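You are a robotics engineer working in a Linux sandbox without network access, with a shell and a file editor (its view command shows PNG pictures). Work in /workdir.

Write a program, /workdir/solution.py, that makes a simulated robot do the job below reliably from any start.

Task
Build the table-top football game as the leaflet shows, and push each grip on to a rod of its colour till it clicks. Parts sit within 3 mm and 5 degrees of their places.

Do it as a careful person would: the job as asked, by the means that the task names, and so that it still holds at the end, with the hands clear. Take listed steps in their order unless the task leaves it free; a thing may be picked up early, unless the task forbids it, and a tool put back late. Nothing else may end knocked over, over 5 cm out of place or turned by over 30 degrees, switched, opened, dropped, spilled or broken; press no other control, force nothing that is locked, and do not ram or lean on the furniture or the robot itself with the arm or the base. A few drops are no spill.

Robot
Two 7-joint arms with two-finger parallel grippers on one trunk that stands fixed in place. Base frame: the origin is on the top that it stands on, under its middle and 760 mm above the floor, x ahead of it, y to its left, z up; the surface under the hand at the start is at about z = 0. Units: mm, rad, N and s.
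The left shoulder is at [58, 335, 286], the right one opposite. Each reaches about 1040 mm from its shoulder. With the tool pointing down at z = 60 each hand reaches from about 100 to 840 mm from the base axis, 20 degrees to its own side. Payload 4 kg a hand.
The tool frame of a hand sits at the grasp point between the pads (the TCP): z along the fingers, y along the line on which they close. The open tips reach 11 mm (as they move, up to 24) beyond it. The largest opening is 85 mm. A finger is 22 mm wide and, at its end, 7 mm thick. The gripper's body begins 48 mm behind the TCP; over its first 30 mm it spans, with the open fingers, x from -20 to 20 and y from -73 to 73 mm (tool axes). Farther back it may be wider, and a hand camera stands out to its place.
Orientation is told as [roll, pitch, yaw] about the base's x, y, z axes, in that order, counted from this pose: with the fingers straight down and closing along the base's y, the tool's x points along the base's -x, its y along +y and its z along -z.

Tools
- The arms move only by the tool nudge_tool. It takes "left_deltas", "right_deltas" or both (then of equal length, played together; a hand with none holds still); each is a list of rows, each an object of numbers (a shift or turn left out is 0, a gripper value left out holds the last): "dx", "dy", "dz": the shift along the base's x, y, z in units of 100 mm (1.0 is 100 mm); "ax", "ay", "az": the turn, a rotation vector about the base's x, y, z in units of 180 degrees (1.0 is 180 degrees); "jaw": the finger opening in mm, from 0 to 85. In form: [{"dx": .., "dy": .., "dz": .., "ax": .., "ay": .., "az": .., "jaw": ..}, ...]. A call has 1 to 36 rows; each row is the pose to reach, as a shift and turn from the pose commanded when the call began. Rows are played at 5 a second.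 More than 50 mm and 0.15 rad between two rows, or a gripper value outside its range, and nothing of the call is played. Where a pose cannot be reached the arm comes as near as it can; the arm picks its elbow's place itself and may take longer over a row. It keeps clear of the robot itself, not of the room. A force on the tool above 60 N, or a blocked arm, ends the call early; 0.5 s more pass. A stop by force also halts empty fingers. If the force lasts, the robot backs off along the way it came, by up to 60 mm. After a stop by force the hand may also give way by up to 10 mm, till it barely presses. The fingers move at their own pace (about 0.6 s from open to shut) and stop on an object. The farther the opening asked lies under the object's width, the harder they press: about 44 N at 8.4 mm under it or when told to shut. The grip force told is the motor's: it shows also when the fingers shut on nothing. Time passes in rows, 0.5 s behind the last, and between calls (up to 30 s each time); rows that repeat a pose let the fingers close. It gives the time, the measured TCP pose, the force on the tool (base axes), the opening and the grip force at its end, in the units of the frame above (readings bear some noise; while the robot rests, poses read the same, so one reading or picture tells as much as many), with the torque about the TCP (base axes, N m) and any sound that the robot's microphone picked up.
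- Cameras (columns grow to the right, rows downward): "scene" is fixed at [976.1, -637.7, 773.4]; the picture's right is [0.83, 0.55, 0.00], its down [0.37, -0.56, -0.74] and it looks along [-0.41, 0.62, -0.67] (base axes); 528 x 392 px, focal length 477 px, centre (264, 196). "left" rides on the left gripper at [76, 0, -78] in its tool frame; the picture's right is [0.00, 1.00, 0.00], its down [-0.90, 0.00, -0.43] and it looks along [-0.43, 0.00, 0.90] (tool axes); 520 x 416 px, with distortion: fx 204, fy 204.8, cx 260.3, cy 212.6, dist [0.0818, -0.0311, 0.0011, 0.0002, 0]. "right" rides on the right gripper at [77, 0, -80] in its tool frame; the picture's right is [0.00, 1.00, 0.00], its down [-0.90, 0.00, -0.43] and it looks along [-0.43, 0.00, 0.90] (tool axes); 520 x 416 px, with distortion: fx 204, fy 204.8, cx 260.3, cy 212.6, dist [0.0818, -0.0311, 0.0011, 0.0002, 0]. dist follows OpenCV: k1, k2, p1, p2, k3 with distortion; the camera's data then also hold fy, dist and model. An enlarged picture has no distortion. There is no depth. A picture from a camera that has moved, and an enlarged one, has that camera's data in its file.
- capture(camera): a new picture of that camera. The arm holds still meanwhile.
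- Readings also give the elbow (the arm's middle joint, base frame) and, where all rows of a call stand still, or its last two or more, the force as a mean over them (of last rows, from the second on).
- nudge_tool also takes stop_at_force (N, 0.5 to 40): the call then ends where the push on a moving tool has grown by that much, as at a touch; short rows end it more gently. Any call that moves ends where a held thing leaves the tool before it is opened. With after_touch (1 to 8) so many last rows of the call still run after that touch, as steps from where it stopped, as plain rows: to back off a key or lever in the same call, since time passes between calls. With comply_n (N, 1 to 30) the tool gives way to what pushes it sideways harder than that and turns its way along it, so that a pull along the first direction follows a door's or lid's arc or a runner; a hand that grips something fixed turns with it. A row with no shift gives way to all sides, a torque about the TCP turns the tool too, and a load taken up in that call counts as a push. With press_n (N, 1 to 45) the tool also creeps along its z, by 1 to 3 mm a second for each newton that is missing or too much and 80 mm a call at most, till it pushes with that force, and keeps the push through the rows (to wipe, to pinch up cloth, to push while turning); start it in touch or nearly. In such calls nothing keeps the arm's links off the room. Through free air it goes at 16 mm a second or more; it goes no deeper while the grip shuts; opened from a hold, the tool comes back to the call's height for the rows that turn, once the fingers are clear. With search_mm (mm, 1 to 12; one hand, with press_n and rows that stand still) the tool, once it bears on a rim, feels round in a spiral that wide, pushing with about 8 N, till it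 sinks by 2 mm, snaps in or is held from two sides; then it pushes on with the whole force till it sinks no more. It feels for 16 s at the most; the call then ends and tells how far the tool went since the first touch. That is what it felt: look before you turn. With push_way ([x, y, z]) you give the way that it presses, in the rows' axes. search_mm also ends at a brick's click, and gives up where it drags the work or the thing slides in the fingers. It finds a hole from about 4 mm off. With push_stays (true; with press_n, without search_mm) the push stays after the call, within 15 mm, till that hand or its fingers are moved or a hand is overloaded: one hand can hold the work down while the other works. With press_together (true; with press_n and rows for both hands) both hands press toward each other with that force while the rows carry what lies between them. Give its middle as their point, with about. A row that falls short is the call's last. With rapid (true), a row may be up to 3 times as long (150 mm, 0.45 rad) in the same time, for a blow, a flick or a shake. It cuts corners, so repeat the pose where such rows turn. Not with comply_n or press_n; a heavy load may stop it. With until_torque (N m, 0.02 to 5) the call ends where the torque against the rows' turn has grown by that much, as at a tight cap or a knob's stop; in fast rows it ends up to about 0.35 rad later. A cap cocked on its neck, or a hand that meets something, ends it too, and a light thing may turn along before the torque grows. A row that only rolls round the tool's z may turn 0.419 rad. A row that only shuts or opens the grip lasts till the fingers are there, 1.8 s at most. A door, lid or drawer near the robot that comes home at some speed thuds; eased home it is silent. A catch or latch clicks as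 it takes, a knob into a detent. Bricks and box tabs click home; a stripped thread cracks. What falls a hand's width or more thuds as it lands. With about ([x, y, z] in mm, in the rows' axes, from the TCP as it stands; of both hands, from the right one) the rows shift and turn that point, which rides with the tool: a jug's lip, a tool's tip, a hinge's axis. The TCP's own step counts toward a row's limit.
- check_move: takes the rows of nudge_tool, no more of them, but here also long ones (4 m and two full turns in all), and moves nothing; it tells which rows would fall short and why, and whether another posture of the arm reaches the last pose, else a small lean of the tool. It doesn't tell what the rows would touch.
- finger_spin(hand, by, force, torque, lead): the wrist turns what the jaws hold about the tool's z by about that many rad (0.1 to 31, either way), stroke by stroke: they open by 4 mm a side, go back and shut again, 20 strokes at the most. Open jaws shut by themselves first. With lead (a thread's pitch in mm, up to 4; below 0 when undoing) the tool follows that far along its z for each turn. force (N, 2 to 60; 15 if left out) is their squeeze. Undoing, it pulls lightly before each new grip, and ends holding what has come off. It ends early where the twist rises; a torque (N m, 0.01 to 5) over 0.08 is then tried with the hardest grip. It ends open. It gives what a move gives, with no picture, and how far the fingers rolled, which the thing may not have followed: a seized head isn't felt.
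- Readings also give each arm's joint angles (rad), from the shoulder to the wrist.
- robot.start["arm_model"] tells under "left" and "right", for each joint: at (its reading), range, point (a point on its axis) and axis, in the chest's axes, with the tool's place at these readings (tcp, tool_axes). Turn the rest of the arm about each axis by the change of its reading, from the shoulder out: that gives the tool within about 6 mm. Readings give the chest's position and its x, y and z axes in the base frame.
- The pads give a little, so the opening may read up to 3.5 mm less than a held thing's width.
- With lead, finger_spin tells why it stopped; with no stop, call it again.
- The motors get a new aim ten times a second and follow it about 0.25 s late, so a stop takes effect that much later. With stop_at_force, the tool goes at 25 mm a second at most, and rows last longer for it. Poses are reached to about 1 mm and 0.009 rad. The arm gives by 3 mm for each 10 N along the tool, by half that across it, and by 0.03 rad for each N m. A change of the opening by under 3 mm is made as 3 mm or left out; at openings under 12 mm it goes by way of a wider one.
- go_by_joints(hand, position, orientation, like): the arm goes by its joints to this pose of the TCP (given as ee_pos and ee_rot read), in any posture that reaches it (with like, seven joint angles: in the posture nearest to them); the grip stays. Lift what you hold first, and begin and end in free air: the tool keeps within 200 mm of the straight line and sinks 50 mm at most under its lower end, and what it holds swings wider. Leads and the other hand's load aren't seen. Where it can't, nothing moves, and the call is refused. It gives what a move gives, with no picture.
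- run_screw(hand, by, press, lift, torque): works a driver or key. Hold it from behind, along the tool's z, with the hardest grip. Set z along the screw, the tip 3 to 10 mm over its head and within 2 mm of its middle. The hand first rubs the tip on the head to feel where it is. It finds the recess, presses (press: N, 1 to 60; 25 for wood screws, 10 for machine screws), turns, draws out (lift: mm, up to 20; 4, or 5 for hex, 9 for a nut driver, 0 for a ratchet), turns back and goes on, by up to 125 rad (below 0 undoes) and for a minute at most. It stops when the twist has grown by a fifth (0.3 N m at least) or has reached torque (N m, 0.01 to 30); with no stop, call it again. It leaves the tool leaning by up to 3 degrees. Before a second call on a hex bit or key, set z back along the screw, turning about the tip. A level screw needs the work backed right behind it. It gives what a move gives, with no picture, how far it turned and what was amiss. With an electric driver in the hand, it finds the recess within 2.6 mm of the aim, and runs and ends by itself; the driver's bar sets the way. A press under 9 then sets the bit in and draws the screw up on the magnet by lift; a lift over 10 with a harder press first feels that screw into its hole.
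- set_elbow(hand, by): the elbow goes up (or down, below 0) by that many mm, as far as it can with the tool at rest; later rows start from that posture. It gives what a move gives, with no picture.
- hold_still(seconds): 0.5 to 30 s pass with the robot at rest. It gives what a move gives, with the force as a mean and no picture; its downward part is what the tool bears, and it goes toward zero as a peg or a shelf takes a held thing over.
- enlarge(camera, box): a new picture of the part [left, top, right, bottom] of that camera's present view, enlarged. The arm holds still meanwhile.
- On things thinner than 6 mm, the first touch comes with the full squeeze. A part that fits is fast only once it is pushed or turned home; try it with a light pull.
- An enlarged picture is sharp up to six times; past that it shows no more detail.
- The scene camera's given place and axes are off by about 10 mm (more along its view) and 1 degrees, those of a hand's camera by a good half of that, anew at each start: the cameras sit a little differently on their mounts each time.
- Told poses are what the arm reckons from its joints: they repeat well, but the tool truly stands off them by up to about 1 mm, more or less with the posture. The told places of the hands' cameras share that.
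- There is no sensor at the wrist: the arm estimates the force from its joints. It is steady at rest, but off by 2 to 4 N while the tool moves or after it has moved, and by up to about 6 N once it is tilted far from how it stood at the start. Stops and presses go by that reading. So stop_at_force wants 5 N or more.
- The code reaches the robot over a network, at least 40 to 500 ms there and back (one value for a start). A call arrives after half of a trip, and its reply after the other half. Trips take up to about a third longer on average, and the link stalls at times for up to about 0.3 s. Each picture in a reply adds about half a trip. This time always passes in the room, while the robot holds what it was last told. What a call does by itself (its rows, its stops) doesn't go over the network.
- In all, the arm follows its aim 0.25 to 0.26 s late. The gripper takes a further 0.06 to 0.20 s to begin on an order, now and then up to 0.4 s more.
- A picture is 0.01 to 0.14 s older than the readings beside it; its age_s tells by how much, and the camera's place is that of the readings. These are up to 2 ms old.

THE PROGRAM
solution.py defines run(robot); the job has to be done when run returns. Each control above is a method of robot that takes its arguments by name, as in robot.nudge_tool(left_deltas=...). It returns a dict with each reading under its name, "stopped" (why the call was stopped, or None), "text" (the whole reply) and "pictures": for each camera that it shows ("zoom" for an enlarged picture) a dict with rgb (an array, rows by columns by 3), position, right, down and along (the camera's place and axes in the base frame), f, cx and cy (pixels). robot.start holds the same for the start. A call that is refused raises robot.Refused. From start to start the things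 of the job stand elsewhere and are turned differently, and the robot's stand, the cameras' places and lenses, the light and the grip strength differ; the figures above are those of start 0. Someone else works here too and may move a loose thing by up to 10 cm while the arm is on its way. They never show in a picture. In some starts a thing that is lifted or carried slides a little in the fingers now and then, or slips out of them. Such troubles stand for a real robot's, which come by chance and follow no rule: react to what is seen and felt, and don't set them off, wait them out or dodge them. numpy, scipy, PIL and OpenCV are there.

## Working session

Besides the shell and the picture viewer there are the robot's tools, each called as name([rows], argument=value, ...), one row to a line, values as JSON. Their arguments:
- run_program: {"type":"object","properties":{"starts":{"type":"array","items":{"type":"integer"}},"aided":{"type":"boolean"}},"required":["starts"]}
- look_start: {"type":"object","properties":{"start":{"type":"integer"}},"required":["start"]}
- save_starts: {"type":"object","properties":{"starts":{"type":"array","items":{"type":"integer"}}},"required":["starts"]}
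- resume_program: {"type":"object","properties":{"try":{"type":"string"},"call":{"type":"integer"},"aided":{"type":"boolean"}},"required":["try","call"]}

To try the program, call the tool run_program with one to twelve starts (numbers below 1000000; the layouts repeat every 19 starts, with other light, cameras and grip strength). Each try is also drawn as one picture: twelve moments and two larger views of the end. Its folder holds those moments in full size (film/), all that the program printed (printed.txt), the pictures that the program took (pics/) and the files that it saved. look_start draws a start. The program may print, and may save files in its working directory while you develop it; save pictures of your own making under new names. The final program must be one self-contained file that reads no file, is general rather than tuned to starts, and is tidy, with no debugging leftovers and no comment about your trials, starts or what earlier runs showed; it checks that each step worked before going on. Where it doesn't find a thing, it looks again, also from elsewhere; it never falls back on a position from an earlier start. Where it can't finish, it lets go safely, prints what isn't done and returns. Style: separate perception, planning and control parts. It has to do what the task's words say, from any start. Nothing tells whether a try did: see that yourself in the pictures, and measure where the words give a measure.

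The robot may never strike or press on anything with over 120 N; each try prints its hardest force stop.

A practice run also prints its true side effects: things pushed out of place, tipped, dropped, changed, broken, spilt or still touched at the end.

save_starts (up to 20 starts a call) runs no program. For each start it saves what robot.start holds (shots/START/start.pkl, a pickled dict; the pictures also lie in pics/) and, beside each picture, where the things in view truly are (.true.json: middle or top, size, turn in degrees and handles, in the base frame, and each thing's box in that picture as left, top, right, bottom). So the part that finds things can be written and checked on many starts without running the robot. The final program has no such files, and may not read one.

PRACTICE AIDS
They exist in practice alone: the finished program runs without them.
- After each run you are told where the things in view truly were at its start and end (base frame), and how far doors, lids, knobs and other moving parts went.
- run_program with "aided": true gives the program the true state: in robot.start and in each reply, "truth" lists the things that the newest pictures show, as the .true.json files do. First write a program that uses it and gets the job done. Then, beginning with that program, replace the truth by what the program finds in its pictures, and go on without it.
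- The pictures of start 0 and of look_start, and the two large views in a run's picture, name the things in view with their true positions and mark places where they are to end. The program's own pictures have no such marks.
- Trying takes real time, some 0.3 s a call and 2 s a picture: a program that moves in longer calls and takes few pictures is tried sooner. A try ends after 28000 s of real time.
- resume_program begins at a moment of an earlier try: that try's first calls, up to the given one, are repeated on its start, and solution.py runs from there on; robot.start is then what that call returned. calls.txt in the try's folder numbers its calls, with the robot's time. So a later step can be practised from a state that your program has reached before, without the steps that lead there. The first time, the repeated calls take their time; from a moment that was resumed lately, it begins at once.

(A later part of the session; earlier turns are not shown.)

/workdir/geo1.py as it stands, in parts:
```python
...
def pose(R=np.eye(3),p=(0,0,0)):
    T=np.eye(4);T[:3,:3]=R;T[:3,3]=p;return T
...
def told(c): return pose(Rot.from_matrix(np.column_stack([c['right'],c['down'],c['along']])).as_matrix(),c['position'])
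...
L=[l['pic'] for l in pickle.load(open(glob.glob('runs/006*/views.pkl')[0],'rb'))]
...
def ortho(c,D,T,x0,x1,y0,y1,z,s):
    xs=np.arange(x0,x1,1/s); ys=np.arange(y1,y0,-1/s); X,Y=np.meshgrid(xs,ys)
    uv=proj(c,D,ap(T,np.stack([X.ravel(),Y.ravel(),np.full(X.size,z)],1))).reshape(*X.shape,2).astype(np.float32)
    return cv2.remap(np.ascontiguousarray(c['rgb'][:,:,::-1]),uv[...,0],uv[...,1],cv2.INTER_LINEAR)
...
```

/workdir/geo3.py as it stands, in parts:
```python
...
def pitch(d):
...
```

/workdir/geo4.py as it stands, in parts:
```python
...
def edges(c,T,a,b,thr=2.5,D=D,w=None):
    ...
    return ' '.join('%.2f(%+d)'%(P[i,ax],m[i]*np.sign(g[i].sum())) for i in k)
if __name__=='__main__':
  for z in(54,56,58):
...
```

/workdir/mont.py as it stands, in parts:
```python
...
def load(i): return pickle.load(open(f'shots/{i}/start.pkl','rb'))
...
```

```bash
cd /workdir; cat > geo5.py <<'E'
exec(open('geo4.py').read().split("if __name__")[0])
def back(c,uv,z,D=D):
    T=told(c)@D; d=T[:3,:3]@[(uv[0]+.5-c['cx'])/c['f'],(uv[1]+.5-c['cy'])/c['f'],1]; return T[:3,3]+d*(z-T[2,3])/d[2]
def hole(c,P,z=12):
    T=pose(np.eye(3),[P[0],P[1],0]); o=ortho(c,D,T,-7,7,-7,7,z,20).astype(float).sum(2)
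    for _ in range(2):
        m=o<(np.median(o)*0.6+o.min()*0.4); n,lab,st,ce=cv2.connectedComponentsWithStats(m.astype(np.uint8))
        k=1+np.argmin(np.linalg.norm(ce[1:]-140,axis=1)-st[1:,4]*0.01)
    pts=np.argwhere(lab==k)[:,::-1].astype(np.float32); (cx,cy),r=cv2.minEnclosingCircle(pts)
    return np.array([P[0]-7+cx/20,P[1]+7-cy/20]),r/20*2
def frame(a,b):
    d=b-a; return pose(Rot.from_euler('z',np.arctan2(d[1],d[0])).as_matrix(),[*(a+b)/2,0])
if __name__=='__main__':
  for i in(32,35):
    a,da=hole(L[i+1],[595,380]); b,db=hole(L[i+2],[755,378]); T=frame(a,b)
    print(a,b,da,db,np.linalg.norm(a-b))
    print(edges(L[i+1],T,[-95,0,12],[-70,0,12]),'|',edges(L[i+2],T,[70,0,12],[95,0,12]),'|',edges(L[i+1],T,[-80,-12,12],[-80,12,12]))
  a,da=hole(L[42],[340,294]); b,db=hole(L[43],[628,278]); T=frame(a,b); print(a,b,da,db,np.linalg.norm(a-b))
  print(edges(L[42],T,[-160,0,12],[-135,0,12]),'|',edges(L[43],T,[135,0,12],[160,0,12]),'|',edges(L[43],T,[144,-12,12],[144,12,12]))
  # pin tops
  print('pin',back(L[17],(263,190),82),back(L[20],(301,266),82),back(L[23],(329,280),82))
  Gt=pose(Rot.from_euler('z',106,degrees=True).as_matrix(),[484,351,0])
  print('goal x',edges(L[27],Gt,[-22,2,41],[22,2,41]))
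  print('goal x',edges(L[27],Gt,[-22,30,41],[22,30,41]))
  print('goal x',edges(L[27],Gt,[-22,-29.5,41],[22,-29.5,41]))
  for xx in(-12,-8,1,8,15): print('goal y',xx,edges(L[27],Gt,[xx,-36,41],[xx,36,41]))
  ims=[ortho(L[27],D,Gt,-25,25,-40,40,41,10),ortho(L[30],D,Gt,-25,25,-40,40,41,10)]
  # side elevation of the goal
  for sy in(-1,1):
    S=Gt@pose(np.array([[1,0,0],[0,0,-1],[0,1,0.]]),[0,0,0]); ims.append(ortho(L[30],D,S,-25,25,-20,60,sy*32,10))
  cv2.imwrite('v/a.png',np.hstack(ims))
E
python3 geo5.py
```

```text
[596.146 379.884] [755.413 378.324] 5.970802307128906 6.191823577880859 159.27430260481347
-88.65(-18) -82.75(-37) -78.43(-10) -76.83(+49) | 76.57(-71) 82.57(+24) 88.13(+23) | -7.90(+24) -7.38(-11) -2.93(-23) 3.07(+37) 3.61(-12) 8.08(+15)
[596.49  379.684] [755.675 378.125] 6.037577819824219 6.210082244873047 159.1925325666547
-88.55(-17) -82.63(-32) -81.19(-2) -76.73(+40) | 76.55(-63) 78.37(+3) 80.99(+2) 82.55(+23) 88.17(+18) | -7.88(+19) -7.32(-7) -2.93(-23) -1.75(-4) 3.07(+31) 7.84(-15) 9.68(+2)
[342.602 292.158] [627.225 280.125] 6.125461578369141 6.270974731445312 284.8771619854807
-151.33(-21) -146.05(+5) -145.41(-22) -139.60(+27) | 139.40(-44) 145.35(+16) 150.95(+30) | -7.42(-21) -2.61(-19) 2.51(+27) 3.21(-10) 8.10(+19) 9.16(+4) 10.08(+3)
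pin [495.747 167.95   82.   ] [654.591 168.705  82.   ] [655.581 169.194  82.   ]
goal x -16.64(+88) -15.84(-18) -9.71(+3) -9.03(-48) -6.27(+49) -5.07(-50) -2.29(+50) -1.07(-50) 1.71(+50) 2.93(-50) 5.69(+49) 6.91(-50) 9.65(+50) 10.89(-48) 13.66(+49) 16.46(-24) 17.10(-53)
goal x -16.64(+66) -13.02(-74) -12.28(+5) -6.27(-16) -5.41(-13) -2.27(+114) 1.39(-74)
goal x -18.96(+68) -18.36(-14) -16.82(+57) -13.22(-49) -11.92(-11) -2.37(+65) 1.25(-67)
goal y -12 -29.58(+7) -27.50(+52) -24.46(-48) -24.06(+39) 23.82(-30) 24.30(+43) 27.40(-86) 29.02(+6)
goal y -8 -27.48(+69) -24.40(-38) -24.00(+33) -21.98(+4) -21.26(-46) -18.22(+48) -16.83(-49) -13.79(+47) -12.47(-45) -9.43(+46) -8.09(-50) -5.03(+49) -3.67(-46) -0.65(+45) 0.67(-46) 3.71(+47) 5.09(-49) 8.13(+48) 9.45(-44) 12.49(+44) 13.83(-49) 16.89(+50) 18.24(-44) 21.28(+45) 21.96(-2) 23.84(-19) 24.34(+33) 27.36(-78) 34.62(+2)
goal y 1 -32.02(+56) -27.46(+2) -24.48(-25) -24.10(+26) -22.04(+3) -21.28(-46) -18.24(+49) -16.85(-49) -13.81(+47) -12.49(-45) -9.45(+45) -8.11(-50) -5.07(+50) -3.71(-46) -0.67(+45) 0.65(-46) 3.69(+48) 5.05(-49) 8.11(+46) 9.43(-44) 12.47(+45) 13.81(-51) 16.85(+49) 18.22(-45) 21.24(+46) 23.86(-31) 24.30(+42) 31.80(-68)
goal y 8 -27.54(+67) -24.50(-44) -24.12(+40) -21.92(+3) -21.30(-47) -18.26(+48) -16.87(-48) -13.85(+47) -12.51(-46) -9.47(+44) -8.15(-50) -5.09(+50) -3.73(-45) -0.69(+44) 0.63(-45) 3.67(+47) 5.05(-48) 8.09(+47) 9.41(-45) 12.45(+44) 13.77(-49) 16.83(+50) 18.20(-45) 21.24(+44) 21.82(-4) 23.80(-24) 24.28(+41) 27.32(-81)
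goal y 15 -27.56(+63) -24.54(-43) -24.12(+38) 23.76(-21) 24.24(+36) 27.30(-67)
```

View /workdir/v/a.png

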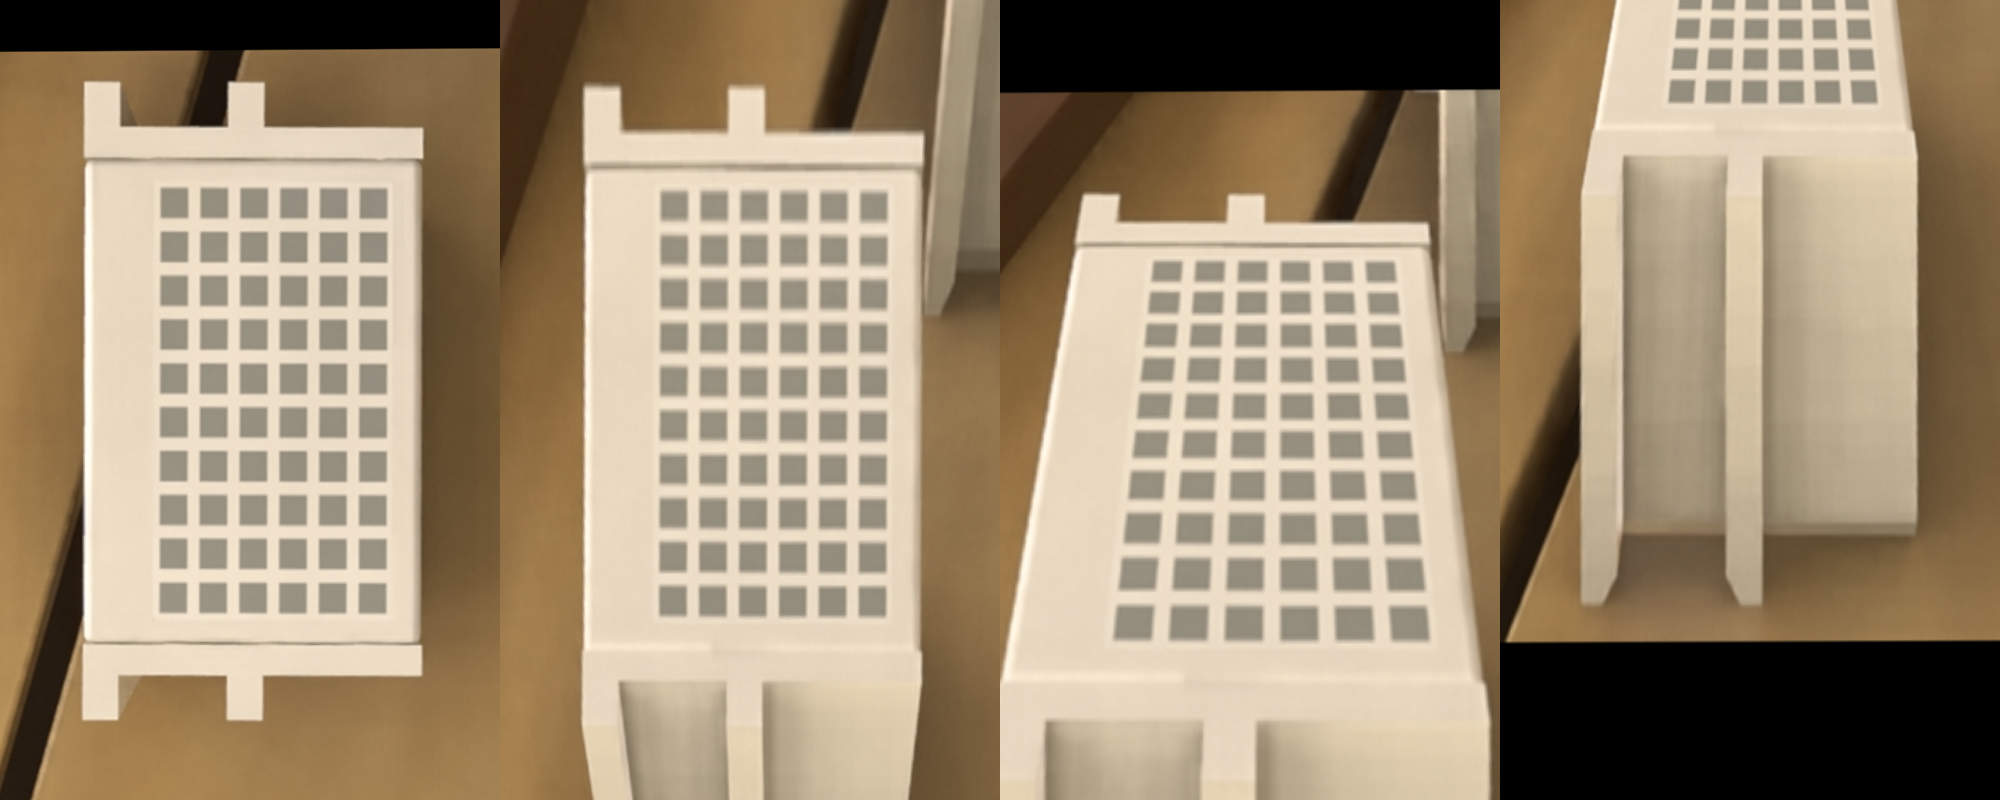

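```bash
cd /workdir; cat > src/a_geometry.py <<'E'
"""Builds the table-top football game in the order of its leaflet.

Lengths are in mm, angles in rad unless a name says otherwise, and a pose is a 4 x 4 matrix.
The parts of this file: geometry, the kit, the hand, perception, planning, control, the job.
"""
import itertools
from collections import namedtuple

import cv2
import numpy as np
from scipy import ndimage
from scipy.optimize import least_squares
from scipy.spatial.transform import Rotation


class Trouble(Exception):
    """A step did not work; the text says why."""


# ======================================================================================
# Geometry
# ======================================================================================

X, Y, Z = np.eye(3)


def pose(rotation=np.eye(3), position=(0, 0, 0)):
    matrix = np.eye(4)
    matrix[:3, :3], matrix[:3, 3] = rotation, position
    return matrix


def shift(x=0.0, y=0.0, z=0.0):
    return pose(position=(x, y, z))


def turn(axis, degrees):
    return pose(Rotation.from_rotvec(np.radians(degrees) * axis).as_matrix())


def inverse(matrix):
    return pose(matrix[:3, :3].T, -matrix[:3, :3].T @ matrix[:3, 3])


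def apply(matrix, points):
    return np.asarray(points, float) @ matrix[:3, :3].T + matrix[:3, 3]


def from_vector(vector):
    """The pose of a shift and a rotation vector, six numbers in all."""
    return pose(Rotation.from_rotvec(vector[3:]).as_matrix(), vector[:3])


def to_vector(matrix):
    return np.r_[matrix[:3, 3], Rotation.from_matrix(matrix[:3, :3]).as_rotvec()]


def moved(matrix, offset):
    """The pose shifted along the base's axes."""
    return pose(position=offset) @ matrix


def apart(a, b):
    """The distance and the angle (degrees) between two poses."""
    vector = to_vector(inverse(a) @ b)
    return np.linalg.norm(vector[:3]), np.degrees(np.linalg.norm(vector[3:]))


def between(a, b, share):
    return a @ from_vector(to_vector(inverse(a) @ b) * share)


def heading(vector):
    """The direction of a vector as seen from above, in degrees."""
    return np.degrees(np.arctan2(vector[1], vector[0]))


def unit(vectors):
    return vectors / np.maximum(np.linalg.norm(vectors, axis=-1, keepdims=True), 1e-9)


def corners(xs, ys, zs):
    return np.array(list(itertools.product(xs, ys, zs)), float)


def ring(radius, count=32):
    angles = np.arange(count) * 2 * np.pi / count
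    return radius * np.c_[np.cos(angles), np.sin(angles)]


def lathed(*stations):
    """Points of a round body along x, from (x, radius) pairs."""
    return np.vstack([np.c_[np.full(32, x), ring(radius)] for x, radius in stations])


class Box(namedtuple("Box", "frame half")):
    """A box, given by the pose of its middle and half of its size."""

    @classmethod
    def spanning(cls, xs, ys, zs):
        low, high = np.sort([xs, ys, zs], axis=1).T
        return cls(pose(position=(low + high) / 2), (high - low) / 2)

    def placed(self, matrix):
        return Box(matrix @ self.frame, self.half)

    def corners(self):
        return apply(self.frame, corners(*[(-h, h) for h in self.half]))

    def edge_points(self, spacing):
        """Points along the twelve edges."""
        axes = [np.linspace(-h, h, int(2 * h / spacing) + 2) for h in self.half]
        grid = corners(*axes)
        return apply(self.frame, grid[np.isclose(np.abs(grid), self.half).sum(1) >= 2])

    def distance(self, points):
        """How far points lie outside of the box; below 0 within it."""
        over = np.abs(apply(inverse(self.frame), points)) - self.half
        return np.linalg.norm(np.maximum(over, 0), axis=-1) + np.minimum(over.max(-1), 0)


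E
cat > src/f_arm.py <<'E'
class Arm:
    """The kinematics of one arm. All methods take many postures or poses at once."""

    MARGINS = np.array([0.2, 0.2, 0.2, 0.1, 0.25, 0.12, 0.2])  # kept to the joints' ends
    LEAST_BEND = {3: 0.45, 5: 0.25}  # elbow and wrist are not stretched further than this
    SWIVELS = (-0.3, 0.3, -0.9, 0.9)  # readings of the third joint, the best first

    def __init__(self, model, start):
        chest = pose(np.array(start["chest axes"]).T, start["chest position"])
        self.known = np.array(model["at"])
        self.low, self.high = np.array(model["range"]).T + [self.MARGINS, -self.MARGINS]
        for joint, bend in self.LEAST_BEND.items():
            self.low[joint] = bend
        self.points = apply(chest, model["point"])
        self.axes = unit(np.array(model["axis"]) @ chest[:3, :3].T)
        self.tool = chest @ pose(np.array(model["tool_axes"]).T, model["tcp"])
        self.wrist = apply(inverse(self.tool), self.points[5])
        self.shoulder = self.points[1]

    def forward(self, postures):
        """The joints' points and axes, and the tool's pose."""
        rotation, offset = np.tile(np.eye(3), (len(postures), 1, 1)), 0.0
        points, axes = [], []
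        for point, axis, angles in zip(self.points, self.axes, (postures - self.known).T):
            points.append(rotation @ point + offset)
            axes.append(rotation @ axis)
            rotation = rotation @ Rotation.from_rotvec(np.outer(angles, axis)).as_matrix()
            offset = points[-1] - rotation @ point
        frames = np.tile(np.eye(4), (len(postures), 1, 1))
        frames[:, :3, :3], frames[:, :3, 3] = rotation, offset
        return np.stack(points, 1), np.stack(axes, 1), frames @ self.tool

    def solve(self, tools, swivels):
        """Postures with the elbow up that reach the poses, and which of them are fit for use."""
        wrists = tools[:, :3, :3] @ self.wrist + tools[:, :3, 3]
        postures = np.tile([0, 0.6, 0, 1.4, 0, 0, 0.0], (len(tools), 1))
        postures[:, 2] = swivels
        points, axes, _ = self.forward(postures)
        postures[:, 0] = self._angle(points[:, 5] - self.shoulder, wrists - self.shoulder, axes[:, 0])
        for _ in range(10):
            points, axes, _ = self.forward(postures)
            miss = wrists - points[:, 5]
            rates = np.cross(axes, points[:, 5:6] - points)[:, [0, 1, 3]]
            normal = rates @ rates.transpose(0, 2, 1) + 50 * np.eye(3)
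            step = np.linalg.solve(normal, rates @ miss[..., None])[..., 0]
            postures[:, [0, 1, 3]] += step / np.maximum(1, np.abs(step).max(1, keepdims=True) / 0.5)
        last_axis = tools[:, :3, :3] @ (self.tool[:3, :3].T @ self.axes[6])
        axes = self.forward(postures)[1]
        hinge = unit(np.cross(axes[:, 6], last_axis))
        postures[:, 4] = self._angle(axes[:, 5], hinge, axes[:, 4])
        postures[:, 5] = self._angle(axes[:, 6], last_axis, hinge)
        postures[:, 6] = self._angle(self.forward(postures)[2][:, :3, 0], tools[:, :3, 0], last_axis)
        return postures, (np.linalg.norm(miss, axis=1) < 1) & (self.slack(postures) > 0)

    def slack(self, postures):
        """How far the nearest joint is from the end of its working range."""
        return np.minimum(postures - self.low, self.high - postures).min(-1)

    def spheres(self, postures):
        """Centres of spheres (LINK_RADIUS) that cover the links up to the gripper."""
        points = self.forward(postures)[0]
        links = [(0, 1, 3), (1, 3, 8), (3, 5, 6), (5, 6, 4)]
        return np.concatenate([np.linspace(points[:, a], points[:, b], n, axis=1) for a, b, n in links], 1)

    @staticmethod
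    def _angle(start, end, axis):
        """The turn about an axis that takes one direction to another."""
        start, end = (v - axis * (v * axis).sum(1, keepdims=True) for v in (start, end))
        return np.arctan2((np.cross(start, end) * axis).sum(1), (start * end).sum(1))


E
cat > t_ik.py <<'E'
exec(open('src/a_geometry.py').read()); exec(open('src/f_arm.py').read())
import pickle,time
np.set_printoptions(precision=3,suppress=True,linewidth=200)
s=pickle.load(open('shots/6/start.pkl','rb'))
for h in('left','right'):
    a=Arm(s['arm_model'][h],s); rng=np.random.default_rng(0)
    q=rng.uniform([-1.5,0.1,-1,0.46,-2,0.3,-2.8],[1.5,1.3,1,2.4,2,1.9,2.8],(1000,7))
    T=a.forward(q)[2]; t=time.time(); q2,ok=a.solve(T,q[:,2]); print(time.time()-t,ok.mean(),(np.abs(q2-q).max(1)<0.02).mean())
    T2=a.forward(q2)[2]; print(np.abs(T2-T)[ok].max(0))
    print(a.forward(np.array([s[h+'_joint angles']]))[2][0],s[h+'_ee_pos'],a.wrist)
# told camera mount
R0=np.diag([-1.,1,-1]); V=[]
for i in range(19):
    d=pickle.load(open(f'shots/{i}/start.pkl','rb'))
    for h in['left','right']:
        c=d['pictures'][h]; T=pose(Rotation.from_euler('xyz',d[h+'_ee_rot']).as_matrix()@R0,d[h+'_ee_pos'])
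        V.append(to_vector(inverse(T)@pose(Rotation.from_matrix(np.column_stack([c['right'],c['down'],c['along']])).as_matrix(),c['position'])))
V=np.array(V); print(V[0::2].mean(0),V[1::2].mean(0),V.std(0)); print(from_vector(V.mean(0)).round(4).tolist())
E
python3 t_ik.py
```

```text
0.04044389724731445 1.0 0.999
[[0.    0.    0.    0.664]
 [0.    0.    0.    0.686]
 [0.    0.    0.    0.689]
 [0.    0.    0.    0.   ]]
[[ -1.     -0.      0.    426.63 ]
 [ -0.      1.      0.001 171.9  ]
 [ -0.      0.001  -1.    255.409]
 [  0.      0.      0.      1.   ]] [426.7, 171.8, 255.1] [  -0.138    0.138 -309.5  ]
0.0416867733001709 1.0 0.999
[[0.    0.    0.    0.709]
 [0.    0.    0.    0.721]
 [0.    0.    0.    0.736]
 [0.    0.    0.    0.   ]]
[[  -1.       0.      -0.     488.35 ]
 [   0.       1.       0.001 -237.459]
 [   0.       0.001   -1.     260.605]
 [   0.       0.       0.       1.   ]] [488.9, -237.6, 260.8] [  -0.088   -0.169 -309.501]
[ 76.989  -0.007 -79.763  -0.349  -0.349   1.542] [ 77.022   0.004 -79.473  -0.349  -0.349   1.542] [0.692 0.799 0.328 0.001 0.001 0.001]
[[0.0002, -0.9027, -0.4303, 77.0056], [1.0, 0.0002, 0.0, -0.0016], [0.0001, -0.4303, 0.9027, -79.6177], [0.0, 0.0, 0.0, 1.0]]
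```

```bash
cd /workdir; cat > src/b_kit.py <<'E'
# ======================================================================================
# The kit: the shapes of its parts, and where the leaflet puts them
# ======================================================================================

Solid = namedtuple("Solid", "colour points")  # a convex piece whose outline can be seen


class Kind:
    """One sort of thing, in its own axes: z is up, x is its long way."""

    def __init__(self, name, colour, boxes, solids=(), lines=(), rest=0.0):
        self.name, self.colour, self.boxes, self.rest = name, colour, boxes, rest
        self.solids = solids or [Solid(colour, box.corners()) for box in boxes]
        self.lines = np.array(lines, float).reshape(-1, 2, 3)  # white lines: their two ends
        self.points = np.vstack([box.corners() for box in boxes])
        self.size = np.ptp(self.points, axis=0)


FLOOR_Z, WALL_Z, PIN_Z, ROD_Z = 12.1, 54.0, 82.0, 49.0
PIN_X, PIN_Y = 143.0, 80.0
GOAL_AREA_X = 123.2
ROD_TIP, ROD_TAIL, COLLAR_X = 123.0, -107.0, 62.5
GRIP_HALF, GRIP_RADIUS, GRIP_DEPTH = 20.0, 8.0, 20.0


def case_kind():
    """The case: x runs from the red end to the blue one, the origin is on the table."""
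    lines = [((0, -72), (0, -27)), ((0, -20), (0, 20)), ((0, 27), (0, 72))]
    boxes = [Box.spanning((-150, 150), (-85, 85), (0, FLOOR_Z)), Box.spanning((-176, 176), (-36, 36), (0, FLOOR_Z))]
    for end in (-1, 1):
        arc = [(23.3 * end * np.cos(a), 23.3 * np.sin(a)) for a in np.linspace(-1.35, 1.35, 19)]
        lines += list(zip(arc, arc[1:])) + [((107.2 * end, -31), (107.2 * end, 31))]
        boxes.append(Box.spanning((-150, 150), (75 * end, 85 * end), (0, WALL_Z)))
        for side in (-1, 1):
            lines.append(((110 * end, 33.7 * side), (136 * end, 33.7 * side)))
            boxes.append(Box.spanning((140 * end, 150 * end), (28 * side, 75 * side), (0, WALL_Z)))
            boxes.append(Box.spanning((-2.5, 2.5), (-2.5, 2.5), (WALL_Z, PIN_Z)).placed(shift(PIN_X * end, PIN_Y * side)))
    kind = Kind("case", "green", boxes, lines=np.pad(lines, ((0, 0), (0, 0), (0, 1)), constant_values=FLOOR_Z))
    kind.solids = []
    return kind


def goal_kind():
    """A goal: its mouth faces -x, and the two ribs of each side take the end wall between them."""
    height = (-20.5, 20.5)
    boxes = [Box.spanning((-16.9, 16.9), (-27.5, 27.5), height)]
    boxes += [Box.spanning(xs, (27 * side, 32 * side), height) for xs in ((-16.9, -13.4), (-2.6, 1.1)) for side in (-1, 1)]
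    net = [((x, y - 1, 20.4), (x, y + 1, 20.4)) for x in -5.9 + 4.0 * np.arange(5) for y in -19.8 + 4.4 * np.arange(10)]
    net += [((x - 1, y, 20.4), (x + 1, y, 20.4)) for x in -7.9 + 4.0 * np.arange(6) for y in -17.6 + 4.4 * np.arange(9)]
    return Kind("goal", "white", boxes, lines=net, rest=20.5)


def strip_kind(name, colour, length):
    """A side rail or an end bar, with a hole near each end."""
    box = Box.spanning((-length / 2, length / 2), (-8, 8), (-6, 6))
    holes = [Solid("hole", np.c_[ring(3.0) + (end * (length / 2 - 9), 0), np.full(32, 6)]) for end in (-1, 1)]
    return Kind(name, colour, [box], [Solid(colour, box.corners())] + holes, rest=6.0)


def rod_kind(name, colour, men):
    """A rod: the origin is midway between its collars, and the end that takes the grip is at +x."""
    boxes = [Box.spanning((ROD_TAIL, ROD_TIP), (-3, 3), (-3, 3))]
    solids = [Solid("steel", lathed((ROD_TAIL + 1, 3), (ROD_TIP - 1, 3), (ROD_TIP, 2)))]
    for x in (-COLLAR_X, COLLAR_X):
        boxes.append(Box.spanning((x - 2.5, x + 2.5), (-6, 6), (-6, 6)))
        solids.append(Solid("black", lathed((x - 2.5, 6), (x + 2.5, 6))))
    for x in men:
        boxes.append(Box.spanning((x - 6, x + 6), (-6, 6), (-33, 17)))
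        solids.append(Solid(colour, rounded((12, 12, 28), 2.5) + (x, 0, 3)))
        solids.append(Solid(colour, rounded((10, 8, 26), 1.0) + (x, 0, -20)))
    kind = Kind(name, colour, boxes, solids, rest=42.0)
    kind.men = men
    return kind


def rounded(size, radius):
    """Points of a box with rounded edges."""
    ball = radius * unit(corners(*[(0, 0.5, 1)] * 3)[1:])
    return np.vstack([(np.array(size) / 2 - radius + ball) * signs for signs in corners(*[(-1, 1)] * 3)])


def grip_kind(colour):
    """A grip: its hole is at -x, and its other end is bevelled."""
    body = lathed((-GRIP_HALF, GRIP_RADIUS), (GRIP_HALF - 2, GRIP_RADIUS), (GRIP_HALF, GRIP_RADIUS - 2))
    box = Box.spanning((-GRIP_HALF, GRIP_HALF), *[(-GRIP_RADIUS, GRIP_RADIUS)] * 2)
    return Kind(colour + " grip", colour, [box], [Solid(colour, body)], rest=GRIP_RADIUS)


def leaflet_kind():
    """The leaflet on its stand: its lower edge is the y axis, and it leans back towards -x."""
    board = Box.spanning((-3, 0), (-210, 210), (0, 297)).placed(turn(Y, -27))
    foot = Box.spanning((-193, 0), (-210, 210), (0, 4))
    return Kind("leaflet", "white", [board, foot], [Solid("white", board.corners())])


CASE, GOAL, LEAFLET = case_kind(), goal_kind(), leaflet_kind()
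HOLDER = Kind("rod holder", "brown", [Box.spanning((-85, 85), (-88, 88), (0, 45))])
RAIL = strip_kind("side rail", "brown", 304)
RED_BAR, BLUE_BAR = strip_kind("red end bar", "red", 178), strip_kind("blue end bar", "blue", 178)
RED_DEFENCE, RED_ATTACK = rod_kind("red defence rod", "red", (-27, 27)), rod_kind("red attack rod", "red", (-42, 0, 42))
BLUE_DEFENCE, BLUE_ATTACK = rod_kind("blue defence rod", "blue", (-27, 27)), rod_kind("blue attack rod", "blue", (-42, 0, 42))
RED_GRIP, BLUE_GRIP = grip_kind("red"), grip_kind("blue")
STRIPS = (RAIL, RED_BAR, BLUE_BAR)
RODS = (RED_DEFENCE, RED_ATTACK, BLUE_DEFENCE, BLUE_ATTACK)
GRIPS = (RED_GRIP, BLUE_GRIP)


class Thing:
    """A thing in the room, with what is believed of it."""

    def __init__(self, kind, where):
        self.kind, self.pose = kind, where

    def boxes(self):
        return [box.placed(self.pose) for box in self.kind.boxes]


E
cat > src/c_hand.py <<'E'
# ======================================================================================
# The hand: its shape in the tool's axes
# ======================================================================================

SIDES = ("left", "right")
TOOL_DOWN = turn(Y, 180)  # the pose from which the robot counts roll, pitch and yaw
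CAMERA_MOUNT = shift(77.0, 0, -79.65) @ turn(Y, -25.5) @ turn(Z, 90)  # as the robot reckons it
FINGER_HALF, LINK_RADIUS, FULLY_OPEN = 11.0, 48.0, 85.0


def tip_reach(opening):
    """How far the fingertips reach beyond the TCP; they swing back as they open."""
    return np.sqrt(57.15 ** 2 - (opening / 2 - 4.6) ** 2) - 32.85


def finger_boxes(opening):
    """Both fingers, from their tips to the gripper's body."""
    tip, boxes = tip_reach(opening), []
    for side in (-1, 1):
        for half, inner, outer, front, back in ((FINGER_HALF, 0, 7.5, 0, 14), (FINGER_HALF, 0, 15, 14, 38),
                                                (19.5, 6, 32, 38, tip + 48)):
            boxes.append(Box.spanning((-half, half), side * (opening / 2 + np.array([inner, outer])), (tip - back, tip - front)))
    return boxes


def body_box():
    return Box.spanning((-38, 38), (-45, 45), (-150, -48))


def hand_spheres(opening):
    """Spheres that cover the hand, as centres and radii; the fingers' edges are points."""
    points = np.vstack([box.edge_points(5 if i % 3 < 2 else 12) for i, box in enumerate(finger_boxes(opening))])
    bulk = [(0, y, -66, 21) for y in (-52, -26, 0, 26, 52)] + [(0, 0, z, 44) for z in (-100, -130, -160)]
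    bulk += [(84, 0, -96, 36), (50, 0, -115, 32)]
    spheres = np.vstack([np.c_[points, np.zeros(len(points))], bulk])
    return spheres[:, :3], spheres[:, 3]


E
cat > src/d_view.py <<'E'
# ======================================================================================
# Perception
# ======================================================================================

class View:
    """One picture without distortion, and the camera that took it."""

    def __init__(self, picture, correction=np.eye(4)):
        axes = np.column_stack([picture["right"], picture["down"], picture["along"]])
        self.told = pose(Rotation.from_matrix(axes).as_matrix(), picture["position"])
        self.camera = self.told @ correction
        self.focal, self.centre = picture["f"], np.array([picture["cx"], picture["cy"]]) - 0.5
        self.image = cv2.GaussianBlur(picture["rgb"].astype(np.float32), (0, 0), 0.7)
        self.hidden = np.zeros(self.image.shape[:2], bool)
        self._masks = {}

    def project(self, points):
        """Pixels of points, and how many pixels a millimetre spans there."""
        local = apply(inverse(self.camera), points)
        scale = self.focal / np.maximum(local[..., 2], 1.0)
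        return local[..., :2] * scale[..., None] + self.centre, scale

    def on_level(self, pixels, z):
        """The points at height z that pixels show."""
        rays = np.c_[(np.atleast_2d(pixels) - self.centre) / self.focal, np.ones(len(np.atleast_2d(pixels)))]
        rays = rays @ self.camera[:3, :3].T
        return self.camera[:3, 3] + rays * ((z - self.camera[2, 3]) / np.minimum(rays[:, 2:], -0.05))

    def cover(self, solids, margin):
        """Which pixels convex solids (arrays of points) cover, with a margin in mm."""
        mask = np.zeros(self.hidden.shape, np.uint8)
        for points in solids:
            pixels, scale = self.project(points)
            if np.median(scale) < self.focal / 10:
                hull = cv2.convexHull(np.clip(pixels, -2e4, 2e4).round().astype(np.int32))
                cv2.fillConvexPoly(mask, hull, 1)
                cv2.polylines(mask, [hull], True, 1, int(min(2 * margin * np.median(scale), 200)) + 1)
        return mask > 0

    def mask(self, colour):
        """Which pixels have a colour."""
        if colour not in self._masks:
            self._masks[colour] = colour_mask(self.image, colour)
        return self._masks[colour]

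    def read(self, layer, pixels, outside=0.0):
        """The values of a layer of this picture at pixels."""
        grid = np.asarray(pixels, np.float32).reshape(len(pixels), -1, 2)
        values = cv2.remap(layer.astype(np.float32, copy=False), grid, None, cv2.INTER_LINEAR, borderValue=[outside] * 3)
        return values.reshape(np.shape(pixels)[:-1] + layer.shape[2:])


def colour_mask(image, colour):
    red, green, blue = np.log(image + 8).transpose(2, 0, 1)
    warm, yellow, light = red - green, green - blue, image.mean(2)
    rules = {
        "red": lambda: (warm - yellow > 0.42) & (warm > 0.42),
        "blue": lambda: (yellow < -0.15) & (warm + yellow < -0.35),
        "green": lambda: (warm < -0.15) & (yellow > 0.12),
        "white": lambda: (warm + yellow < 0.45) & (np.abs(warm) < 0.25) & (yellow > -0.2) & (light > 70),
        "brown": lambda: (warm - yellow > -0.03) & (warm - yellow < 0.5) & (warm > 0.25) & (light > 20) & (light < 130),
        "black": lambda: (np.abs(warm + yellow) < 0.35) & (np.abs(warm) < 0.2) & (light < 85),
        "steel": lambda: (np.abs(warm + yellow) < 0.5) & (np.abs(warm) < 0.25) & (light > 45),
        "hole": lambda: light < 0.8 * ndimage.median_filter(light[::4, ::4], 25).repeat(4, 0).repeat(4, 1)[:len(light), :light.shape[1]],
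    }
    return rules[colour]()


E
cat > src/e_fit.py <<'E'
# ---- Fitting a known shape to a picture ------------------------------------------------

Fit = namedtuple("Fit", "pose information support seen")
Leeway = namedtuple("Leeway", "frame spread")  # how far a pose may be off, in the axes of a frame


def on_table(where):
    return Leeway(pose(position=where[:3, 3]), (60, 60, 0.8, 0.003, 0.003, 1))


def anywhere(where):
    return Leeway(pose(position=where[:3, 3]), (60, 60, 30, 0.3, 0.3, 1))


def in_fingers(tool, opening):
    return Leeway(tool @ shift(z=tip_reach(opening) - 6), (15, 0.8, 15, 0.015, 0.4, 0.015))


def outline_samples(view, kind, where):
    """Points on the outlines of a thing's solids: the points, their outward normals, and colours."""
    hulls = []
    for solid in kind.solids:
        points = apply(where, solid.points)
        pixels = view.project(points)[0].astype(np.float32)
        order = cv2.convexHull(pixels, returnPoints=False)[:, 0]
        hulls.append((solid.colour, points[order], pixels[order]))
    samples = []
    for colour, points, pixels in hulls:
        ends, steps = np.roll(points, -1, 0), np.roll(pixels, -1, 0) - pixels
        lengths = np.linalg.norm(ends - points, axis=1) * np.minimum(view.project(points)[1], view.project(ends)[1])
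        lengths = np.minimum(lengths, np.linalg.norm(steps, axis=1))
        marks = np.r_[0, np.cumsum(lengths)]
        along = np.arange(0.5, marks[-1], max(2.0 if colour == "hole" else 4.0, marks[-1] / 600))
        edge = np.searchsorted(marks, along) - 1
        spots = points[edge] + (ends - points)[edge] * ((along - marks[edge]) / lengths[edge])[:, None]
        normals = unit(steps[edge] @ [[0, -1], [1, 0]])
        beyond = view.project(spots)[0] + 1.5 * normals
        free = np.ones(len(spots), bool)
        for other_colour, _, other in hulls:
            if other is not pixels and "hole" not in (colour, other_colour) and (other_colour != "steel" or colour == "black"):
                free &= ~within(other, beyond)
        samples.append((spots[free], normals[free], colour))
    return samples


def within(hull, pixels):
    normals = (np.roll(hull, -1, 0) - hull) @ [[0, -1], [1, 0]]
    return (pixels @ normals.T < (hull * normals).sum(1)).all(1)


def line_samples(view, kind, where):
    """Points on a thing's white lines, and the lines' normals in the picture."""
    lines = apply(where, kind.lines)
    counts = (np.linalg.norm(lines[:, 1] - lines[:, 0], axis=1) / 2.5).astype(int).clip(1)
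    index = np.repeat(np.arange(len(lines)), counts)
    shares = np.concatenate([(np.arange(n) + 0.5) / n for n in counts])[:, None]
    ends = view.project(lines)[0]
    return lines[index, 0] * (1 - shares) + lines[index, 1] * shares, unit((ends[:, 1] - ends[:, 0]) @ [[0, -1], [1, 0]])[index]


def measure_offsets(view, points, normals, colour, reach):
    """How far along each normal (pixels) the picture shows the edge or line; NaN where it shows none."""
    pixels, scale = view.project(points)
    limits = np.maximum(reach * scale, 2.5)[:, None]
    width = max(0.7 * np.median(scale), 0.8)
    steps = np.arange(-1, 1.001, 1 / np.ceil(2 * min(limits.max(), 90) + 8 * width + 8))
    steps *= (len(steps) - 1) / 4
    grid = pixels[:, None] + steps[:, None] * normals[:, None]
    if colour == "line":
        profile = view.read(view.image.min(2), grid)
        strength = -ndimage.gaussian_filter1d(profile, 2 * width, order=2) * (2 * width) ** 2
        merit = strength * (strength > 0.09 * profile) * (strength > 5)
    else:
        strength = np.linalg.norm(ndimage.gaussian_filter1d(np.sqrt(view.read(view.image, grid)), 1.6, axis=1, order=1), axis=2)
        coloured = view.read(view.mask(colour), grid)
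        merit = strength * (strength > 0.06) * (np.roll(coloured, 4, 1) > 0.5) * (1 - 0.8 * np.roll(coloured, -5, 1))
    peak = (strength >= np.roll(strength, 1, 1)) & (strength > np.roll(strength, -1, 1)) & (np.abs(steps) <= limits)
    merit = merit * peak * (1 - 0.6 * (steps / limits) ** 2)
    best, rows = merit.argmax(1).clip(1, len(steps) - 2), np.arange(len(points))
    before, here, after = (strength[rows, best + k] for k in (-1, 0, 1))
    offsets = steps[best] + 0.25 * (before - after) / np.minimum(before - 2 * here + after, -1e-9)
    return np.where(merit[rows, best] > 0, offsets, np.nan)


def fit(view, kind, start, leeway, cover=(), reaches=(5, 3, 1.5, 0.8, 0.6)):
    """The pose at which a thing's outlines and lines match the picture best.

    Solids in cover hide what lies behind them. Of the result, support is the share of the outline
    that the picture bears out, and seen the share that is in view."""
    hidden = view.hidden | view.cover(cover, 1.5)
    hidden[[0, 1, 2, -3, -2, -1]] = hidden[:, [0, 1, 2, -3, -2, -1]] = True
    hidden = hidden.astype(np.float32)
    prior = np.diag(1 / np.square(leeway.spread))
    anchor, change = inverse(leeway.frame) @ start, np.zeros(6)
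    where, information, support, seen = start, prior, 0.0, 0.0
    for reach in reaches:
        groups = outline_samples(view, kind, where)
        if len(kind.lines) and (not groups or reach < 2):
            groups.append((*line_samples(view, kind, where), "line"))
        total, found = sum(len(group[0]) for group in groups), []
        for points, normals, colour in groups:
            shown = view.read(hidden, view.project(points)[0], 1.0) < 0.1 if len(points) else []
            if np.any(shown):
                points, normals = points[shown], normals[shown]
                found.append((points, normals, measure_offsets(view, points, normals, colour, reach)))
        if not found:
            break
        points, normals, offsets = (np.concatenate(column) for column in zip(*found))
        seen, valid = len(points) / total, np.isfinite(offsets)
        if valid.sum() < 8:
            return Fit(where, prior, 0.0, seen)
        local, normals = apply(inverse(where), points[valid]), normals[valid]
        aims = view.project(points[valid])[0] + offsets[valid, None] * normals
        for tolerance in reach * np.array([1.0, 0.6, 0.4, 0.3]):
            points = apply(where, local)
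            pixels, scale = view.project(points)
            misses = ((aims - pixels) * normals).sum(1)
            slopes = np.c_[normals, -(normals * (pixels - view.centre)).sum(1) / view.focal] * scale[:, None]
            slopes = slopes @ view.camera[:3, :3].T @ leeway.frame[:3, :3]
            slopes = np.c_[slopes, np.cross(apply(inverse(leeway.frame), points) - change[:3], slopes)]
            weights = 1 / (1 + (misses / np.maximum(tolerance * scale, 0.5)) ** 2) ** 2
            weights *= min(1, 80 / len(points)) / (0.3 ** 2 + (0.06 * scale) ** 2)
            information = slopes.T @ (slopes * weights[:, None]) + prior
            step = np.linalg.solve(information, slopes.T @ (weights * misses) - prior @ change)
            change = np.r_[change[:3] + step[:3], (Rotation.from_rotvec(step[3:]) * Rotation.from_rotvec(change[3:])).as_rotvec()]
            where = leeway.frame @ from_vector(change) @ anchor
        support = np.sum(np.abs(misses) < np.maximum(0.4 * scale, 1.0)) / len(valid)
    return Fit(where, information, support, seen)


# ---- Finding things in a picture -------------------------------------------------------

def footprints(view, mask, length, width, levels, around, radius, least=0.45):
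    """Where a box of that size stands on the table with the mask's colour: (score, pose), best first."""
    cell = max(2.0, width / 12)
    ticks = np.arange(-radius, radius, cell)
    grid = np.stack(np.meshgrid(ticks + around[0], ticks + around[1]), -1)
    layers = [view.read(mask, view.project(np.dstack([grid, np.full(grid.shape[:2], z)]))[0]) for z in levels]
    ground, rim = np.min(layers, 0), 5.0
    inner = [int(side / cell / 2 - 0.4) * 2 + 1 for side in (length, width)]
    outer = [side + 2 * int(np.ceil(rim / cell)) for side in inner]
    share = np.prod(inner) / np.prod(outer)
    count, labels, stats, _ = cv2.connectedComponentsWithStats(cv2.dilate((ground > 0.5).astype(np.uint8), np.ones((3, 3))))
    found = []
    for left, top, wide, high, area in stats[1:]:
        if area < 0.4 * np.prod(inner) or np.hypot(wide, high) < 0.55 * inner[0]:
            continue
        middle, span = (float(left + wide / 2), float(top + high / 2)), int(np.hypot(wide, high) + outer[0] / 2)
        for angle in np.arange(0, 180, np.clip(300 / length, 1.5, 6)):
            warp = cv2.getRotationMatrix2D(middle, angle, 1.0) + [[0, 0, span / 2 - middle[0]], [0, 0, span / 2 - middle[1]]]
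            turned = cv2.warpAffine(ground, warp, (span, span))
            inside, both = (cv2.blur(turned, tuple(size), borderType=cv2.BORDER_CONSTANT) for size in (inner, outer))
            score = inside - (both - share * inside) / (1 - share)
            if score.max() > least:
                peaks = (score > least) & (score == cv2.dilate(score, np.ones((inner[1], inner[0]), np.uint8)))
                for row, column in np.argwhere(peaks)[:12]:
                    spot = (cv2.invertAffineTransform(warp) @ [column, row, 1]) * cell + ticks[0] + around[:2]
                    found.append((score[row, column], shift(*spot) @ turn(Z, angle)))
    best = []
    for score, where in sorted(found, key=lambda entry: -entry[0]):
        if all(np.any(np.abs(apply(inverse(other), where[:3, 3])[:2]) > (0.8 * length, 0.9 * width)) for _, other in best):
            best.append((score, where))
    return best


def share_of(view, colour, points):
    """The share of points that lie on a colour."""
    return view.read(view.mask(colour), view.project(points)[0]).mean()


def spot_case(view, around, radius):
    """Roughly where the case is, from its green pitch and coloured goal areas; None if not in view."""
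    found = footprints(view, view.mask("green") | view.mask("red") | view.mask("blue"), 280, 150, [FLOOR_Z], around, radius, 0.3)
    middle = corners(np.linspace(-90, 90, 9), np.linspace(-45, 45, 5), [FLOOR_Z])
    area = corners(np.linspace(90, 150, 9), np.linspace(-40, 40, 9), [FLOOR_Z])
    for _, where in found:
        if share_of(view, "green", apply(where, middle)) > 0.35:
            ways = [where, where @ turn(Z, 180)]
            return max(ways, key=lambda way: share_of(view, "blue", apply(way, area)) + share_of(view, "red", apply(way, area * (-1, 1, 1))))
    return None


def case_cover(where):
    """The walls of the case, which hide parts of its pitch."""
    return [box.placed(where).corners() for box in CASE.boxes[2:]]


def solve_mount(views, fits):
    """How the camera truly sits on its mount, from views of the case that the hand took turned in several ways."""
    arm_error = np.diag(np.square([0.25, 0.25, 0.25, 0.001, 0.001, 0.001]))
    whiten = [np.linalg.cholesky(np.linalg.inv(np.linalg.inv(found.information) + arm_error)).T for found in fits]
    seen = [inverse(view.camera) @ found.pose for view, found in zip(views, fits)]

    def case_of(unknown):
        return shift(*unknown[6:9]) @ turn(Z, unknown[9])

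    def misses(unknown):
        case, rows = case_of(unknown), [unknown[:3] / 15, unknown[3:6] / 0.02, unknown[8:9] / 0.4]
        for view, local, weight in zip(views, seen, whiten):
            where = view.told @ from_vector(unknown[:6]) @ local
            rows.append(weight @ np.r_[where[:3, 3] - case[:3, 3], Rotation.from_matrix(where[:3, :3] @ case[:3, :3].T).as_rotvec()])
        return np.concatenate(rows)

    last = fits[-1].pose
    result = least_squares(misses, np.r_[np.zeros(6), last[:2, 3], 0, heading(last[:3, 0])], x_scale="jac")
    return from_vector(result.x[:6]), case_of(result.x), np.abs(result.fun).max()


E
cat > t_fit.py <<'E'
import glob,pickle,time
for f in 'a_geometry b_kit c_hand d_view e_fit'.split(): exec(open(f'src/{f}.py').read())
np.set_printoptions(precision=3,suppress=True,linewidth=200)
L=pickle.load(open(glob.glob('runs/006*/views.pkl')[0],'rb'))
views=[];fits=[]
for i in range(0,15,3):
    v=View(L[i]['pic']); t=time.time()
    w=spot_case(v,np.array([550,0,0]),300); t1=time.time()
    f=fit(v,CASE,w,anywhere(w),case_cover(w),(12,6,3,1.5,0.8)); print(w[:2,3],heading(w[:3,0]),to_vector(f.pose),f.support,f.seen,np.sqrt(np.diag(np.linalg.inv(f.information))),t1-t,time.time()-t1)
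    views.append(v);fits.append(f)
D,C,e=solve_mount(views,fits); print(to_vector(D),to_vector(C),e)
for i,k,w in [(27,GOAL,shift(484,351,20.5)@turn(Z,106)),(30,GOAL,shift(484,351,20.5)@turn(Z,106)),(31,GOAL,shift(484,351,20.5)@turn(Z,106)),(32,RED_BAR,shift(675,379,6)@turn(Z,179)),(35,RED_BAR,shift(675,379,6)@turn(Z,179)),(38,RED_BAR,shift(675,379,6)@turn(Z,179)),(41,RAIL,shift(484,286,6)@turn(Z,177))]:
    v=View(L[i]['pic'],D)
    for lee in(on_table,anywhere):
        t=time.time(); f=fit(v,k,w,lee(w)); print(k.name,to_vector(f.pose),'%.2f %.2f'%(f.support,f.seen),np.sqrt(np.diag(np.linalg.inv(f.information))),'%.2f'%(time.time()-t))
E
python3 t_fit.py
```

```text
[562.5   31.25] 89.99999999999999 [569.982  25.66   -4.866   0.009   0.004   1.571] 1.0 0.9482758620689655 [0.109 0.044 0.194 0.002 0.01  0.001] 0.07387566566467285 0.07016682624816895
[579.287 -12.449] 87.0 [580.72   -4.914   4.618  -0.121   0.14    1.564] 0.18902439024390244 0.9425287356321839 [1.463 0.508 2.527 0.04  0.115 0.05 ] 0.05935072898864746 0.06975102424621582
[575.    18.75] 89.99999999999999 [581.797  24.887  -4.767  -0.015   0.003   1.57 ] 1.0 0.953757225433526 [0.11  0.044 0.194 0.002 0.01  0.001] 0.06427884101867676 0.06811666488647461
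[579.287   0.051] 87.0 [569.165   0.515  22.768   0.12   -0.118   1.57 ] 0.3358208955223881 0.7701149425287356 [0.366 0.053 0.175 0.003 0.01  0.002] 0.043389320373535156 0.06196188926696777
[570.076  50.62 ] 87.0 [580.06   45.395  10.15    0.315   0.064   1.603] 0.17567567567567569 0.8505747126436781 [1.316 0.18  0.464 0.033 0.123 0.035] 0.039108991622924805 0.06058621406555176
[-26.169  12.377  12.251  -0.02    0.094  -1.095] [579.17   22.975   1.941   0.      0.      2.664] 68.43396296442441
goal [481.001 351.993  23.199  -0.003  -0.002   1.745] 0.16 0.70 [0.032 0.072 0.172 0.003 0.002 0.002] 0.09
goal [481.342 351.647  23.592  -0.042   0.008   1.739] 0.16 0.70 [0.037 0.056 0.155 0.002 0.002 0.002] 0.08
goal [482.721 348.864  15.409   0.003  -0.002   1.691] 0.17 0.91 [0.298 0.183 0.253 0.002 0.002 0.001] 0.10
goal [433.822 324.457 -20.315   0.561  -0.106   1.405] 0.19 1.00 [0.366 0.221 0.31  0.004 0.003 0.003] 0.08
goal [481.767 354.688  14.467   0.003   0.006   2.053] 0.16 0.94 [0.146 0.059 0.161 0.002 0.002 0.002] 0.11
goal [500.472 349.851  31.152   0.089  -0.379   1.911] 0.22 0.82 [0.221 0.073 0.21  0.002 0.003 0.003] 0.09
red end bar [673.854 378.184   6.21    0.     -0.      3.045] 0.05 1.00 [0.297 0.185 0.784 0.003 0.003 0.002] 0.12
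red end bar [675.714 365.605   5.992  -0.004   0.01    2.976] 0.00 1.00 [60.  60.  30.   0.3  0.3  1. ] 0.01
red end bar [675.139 379.543   5.851   0.      0.      3.1  ] 0.00 1.00 [60.    60.     0.8    0.003  0.003  1.   ] 0.08
red end bar [675.492 379.133   7.244  -0.101  -0.043  -3.033] 0.00 1.00 [60.  60.  30.   0.3  0.3  1. ] 0.01
red end bar [682.67  373.536   6.371  -0.     -0.     -2.735] 0.05 1.00 [0.41  0.395 0.718 0.003 0.003 0.003] 0.11
red end bar [709.485 408.915 -28.628  -0.585   0.598   2.816] 0.00 1.00 [60.  60.  30.   0.3  0.3  1. ] 0.01
side rail [484.    286.      6.      0.      0.      3.089] 0.00 1.00 [60.    60.     0.8    0.003  0.003  1.   ] 0.09
side rail [484.    286.      6.      0.      0.      3.089] 0.00 1.00 [60.  60.  30.   0.3  0.3  1. ] 0.01
```

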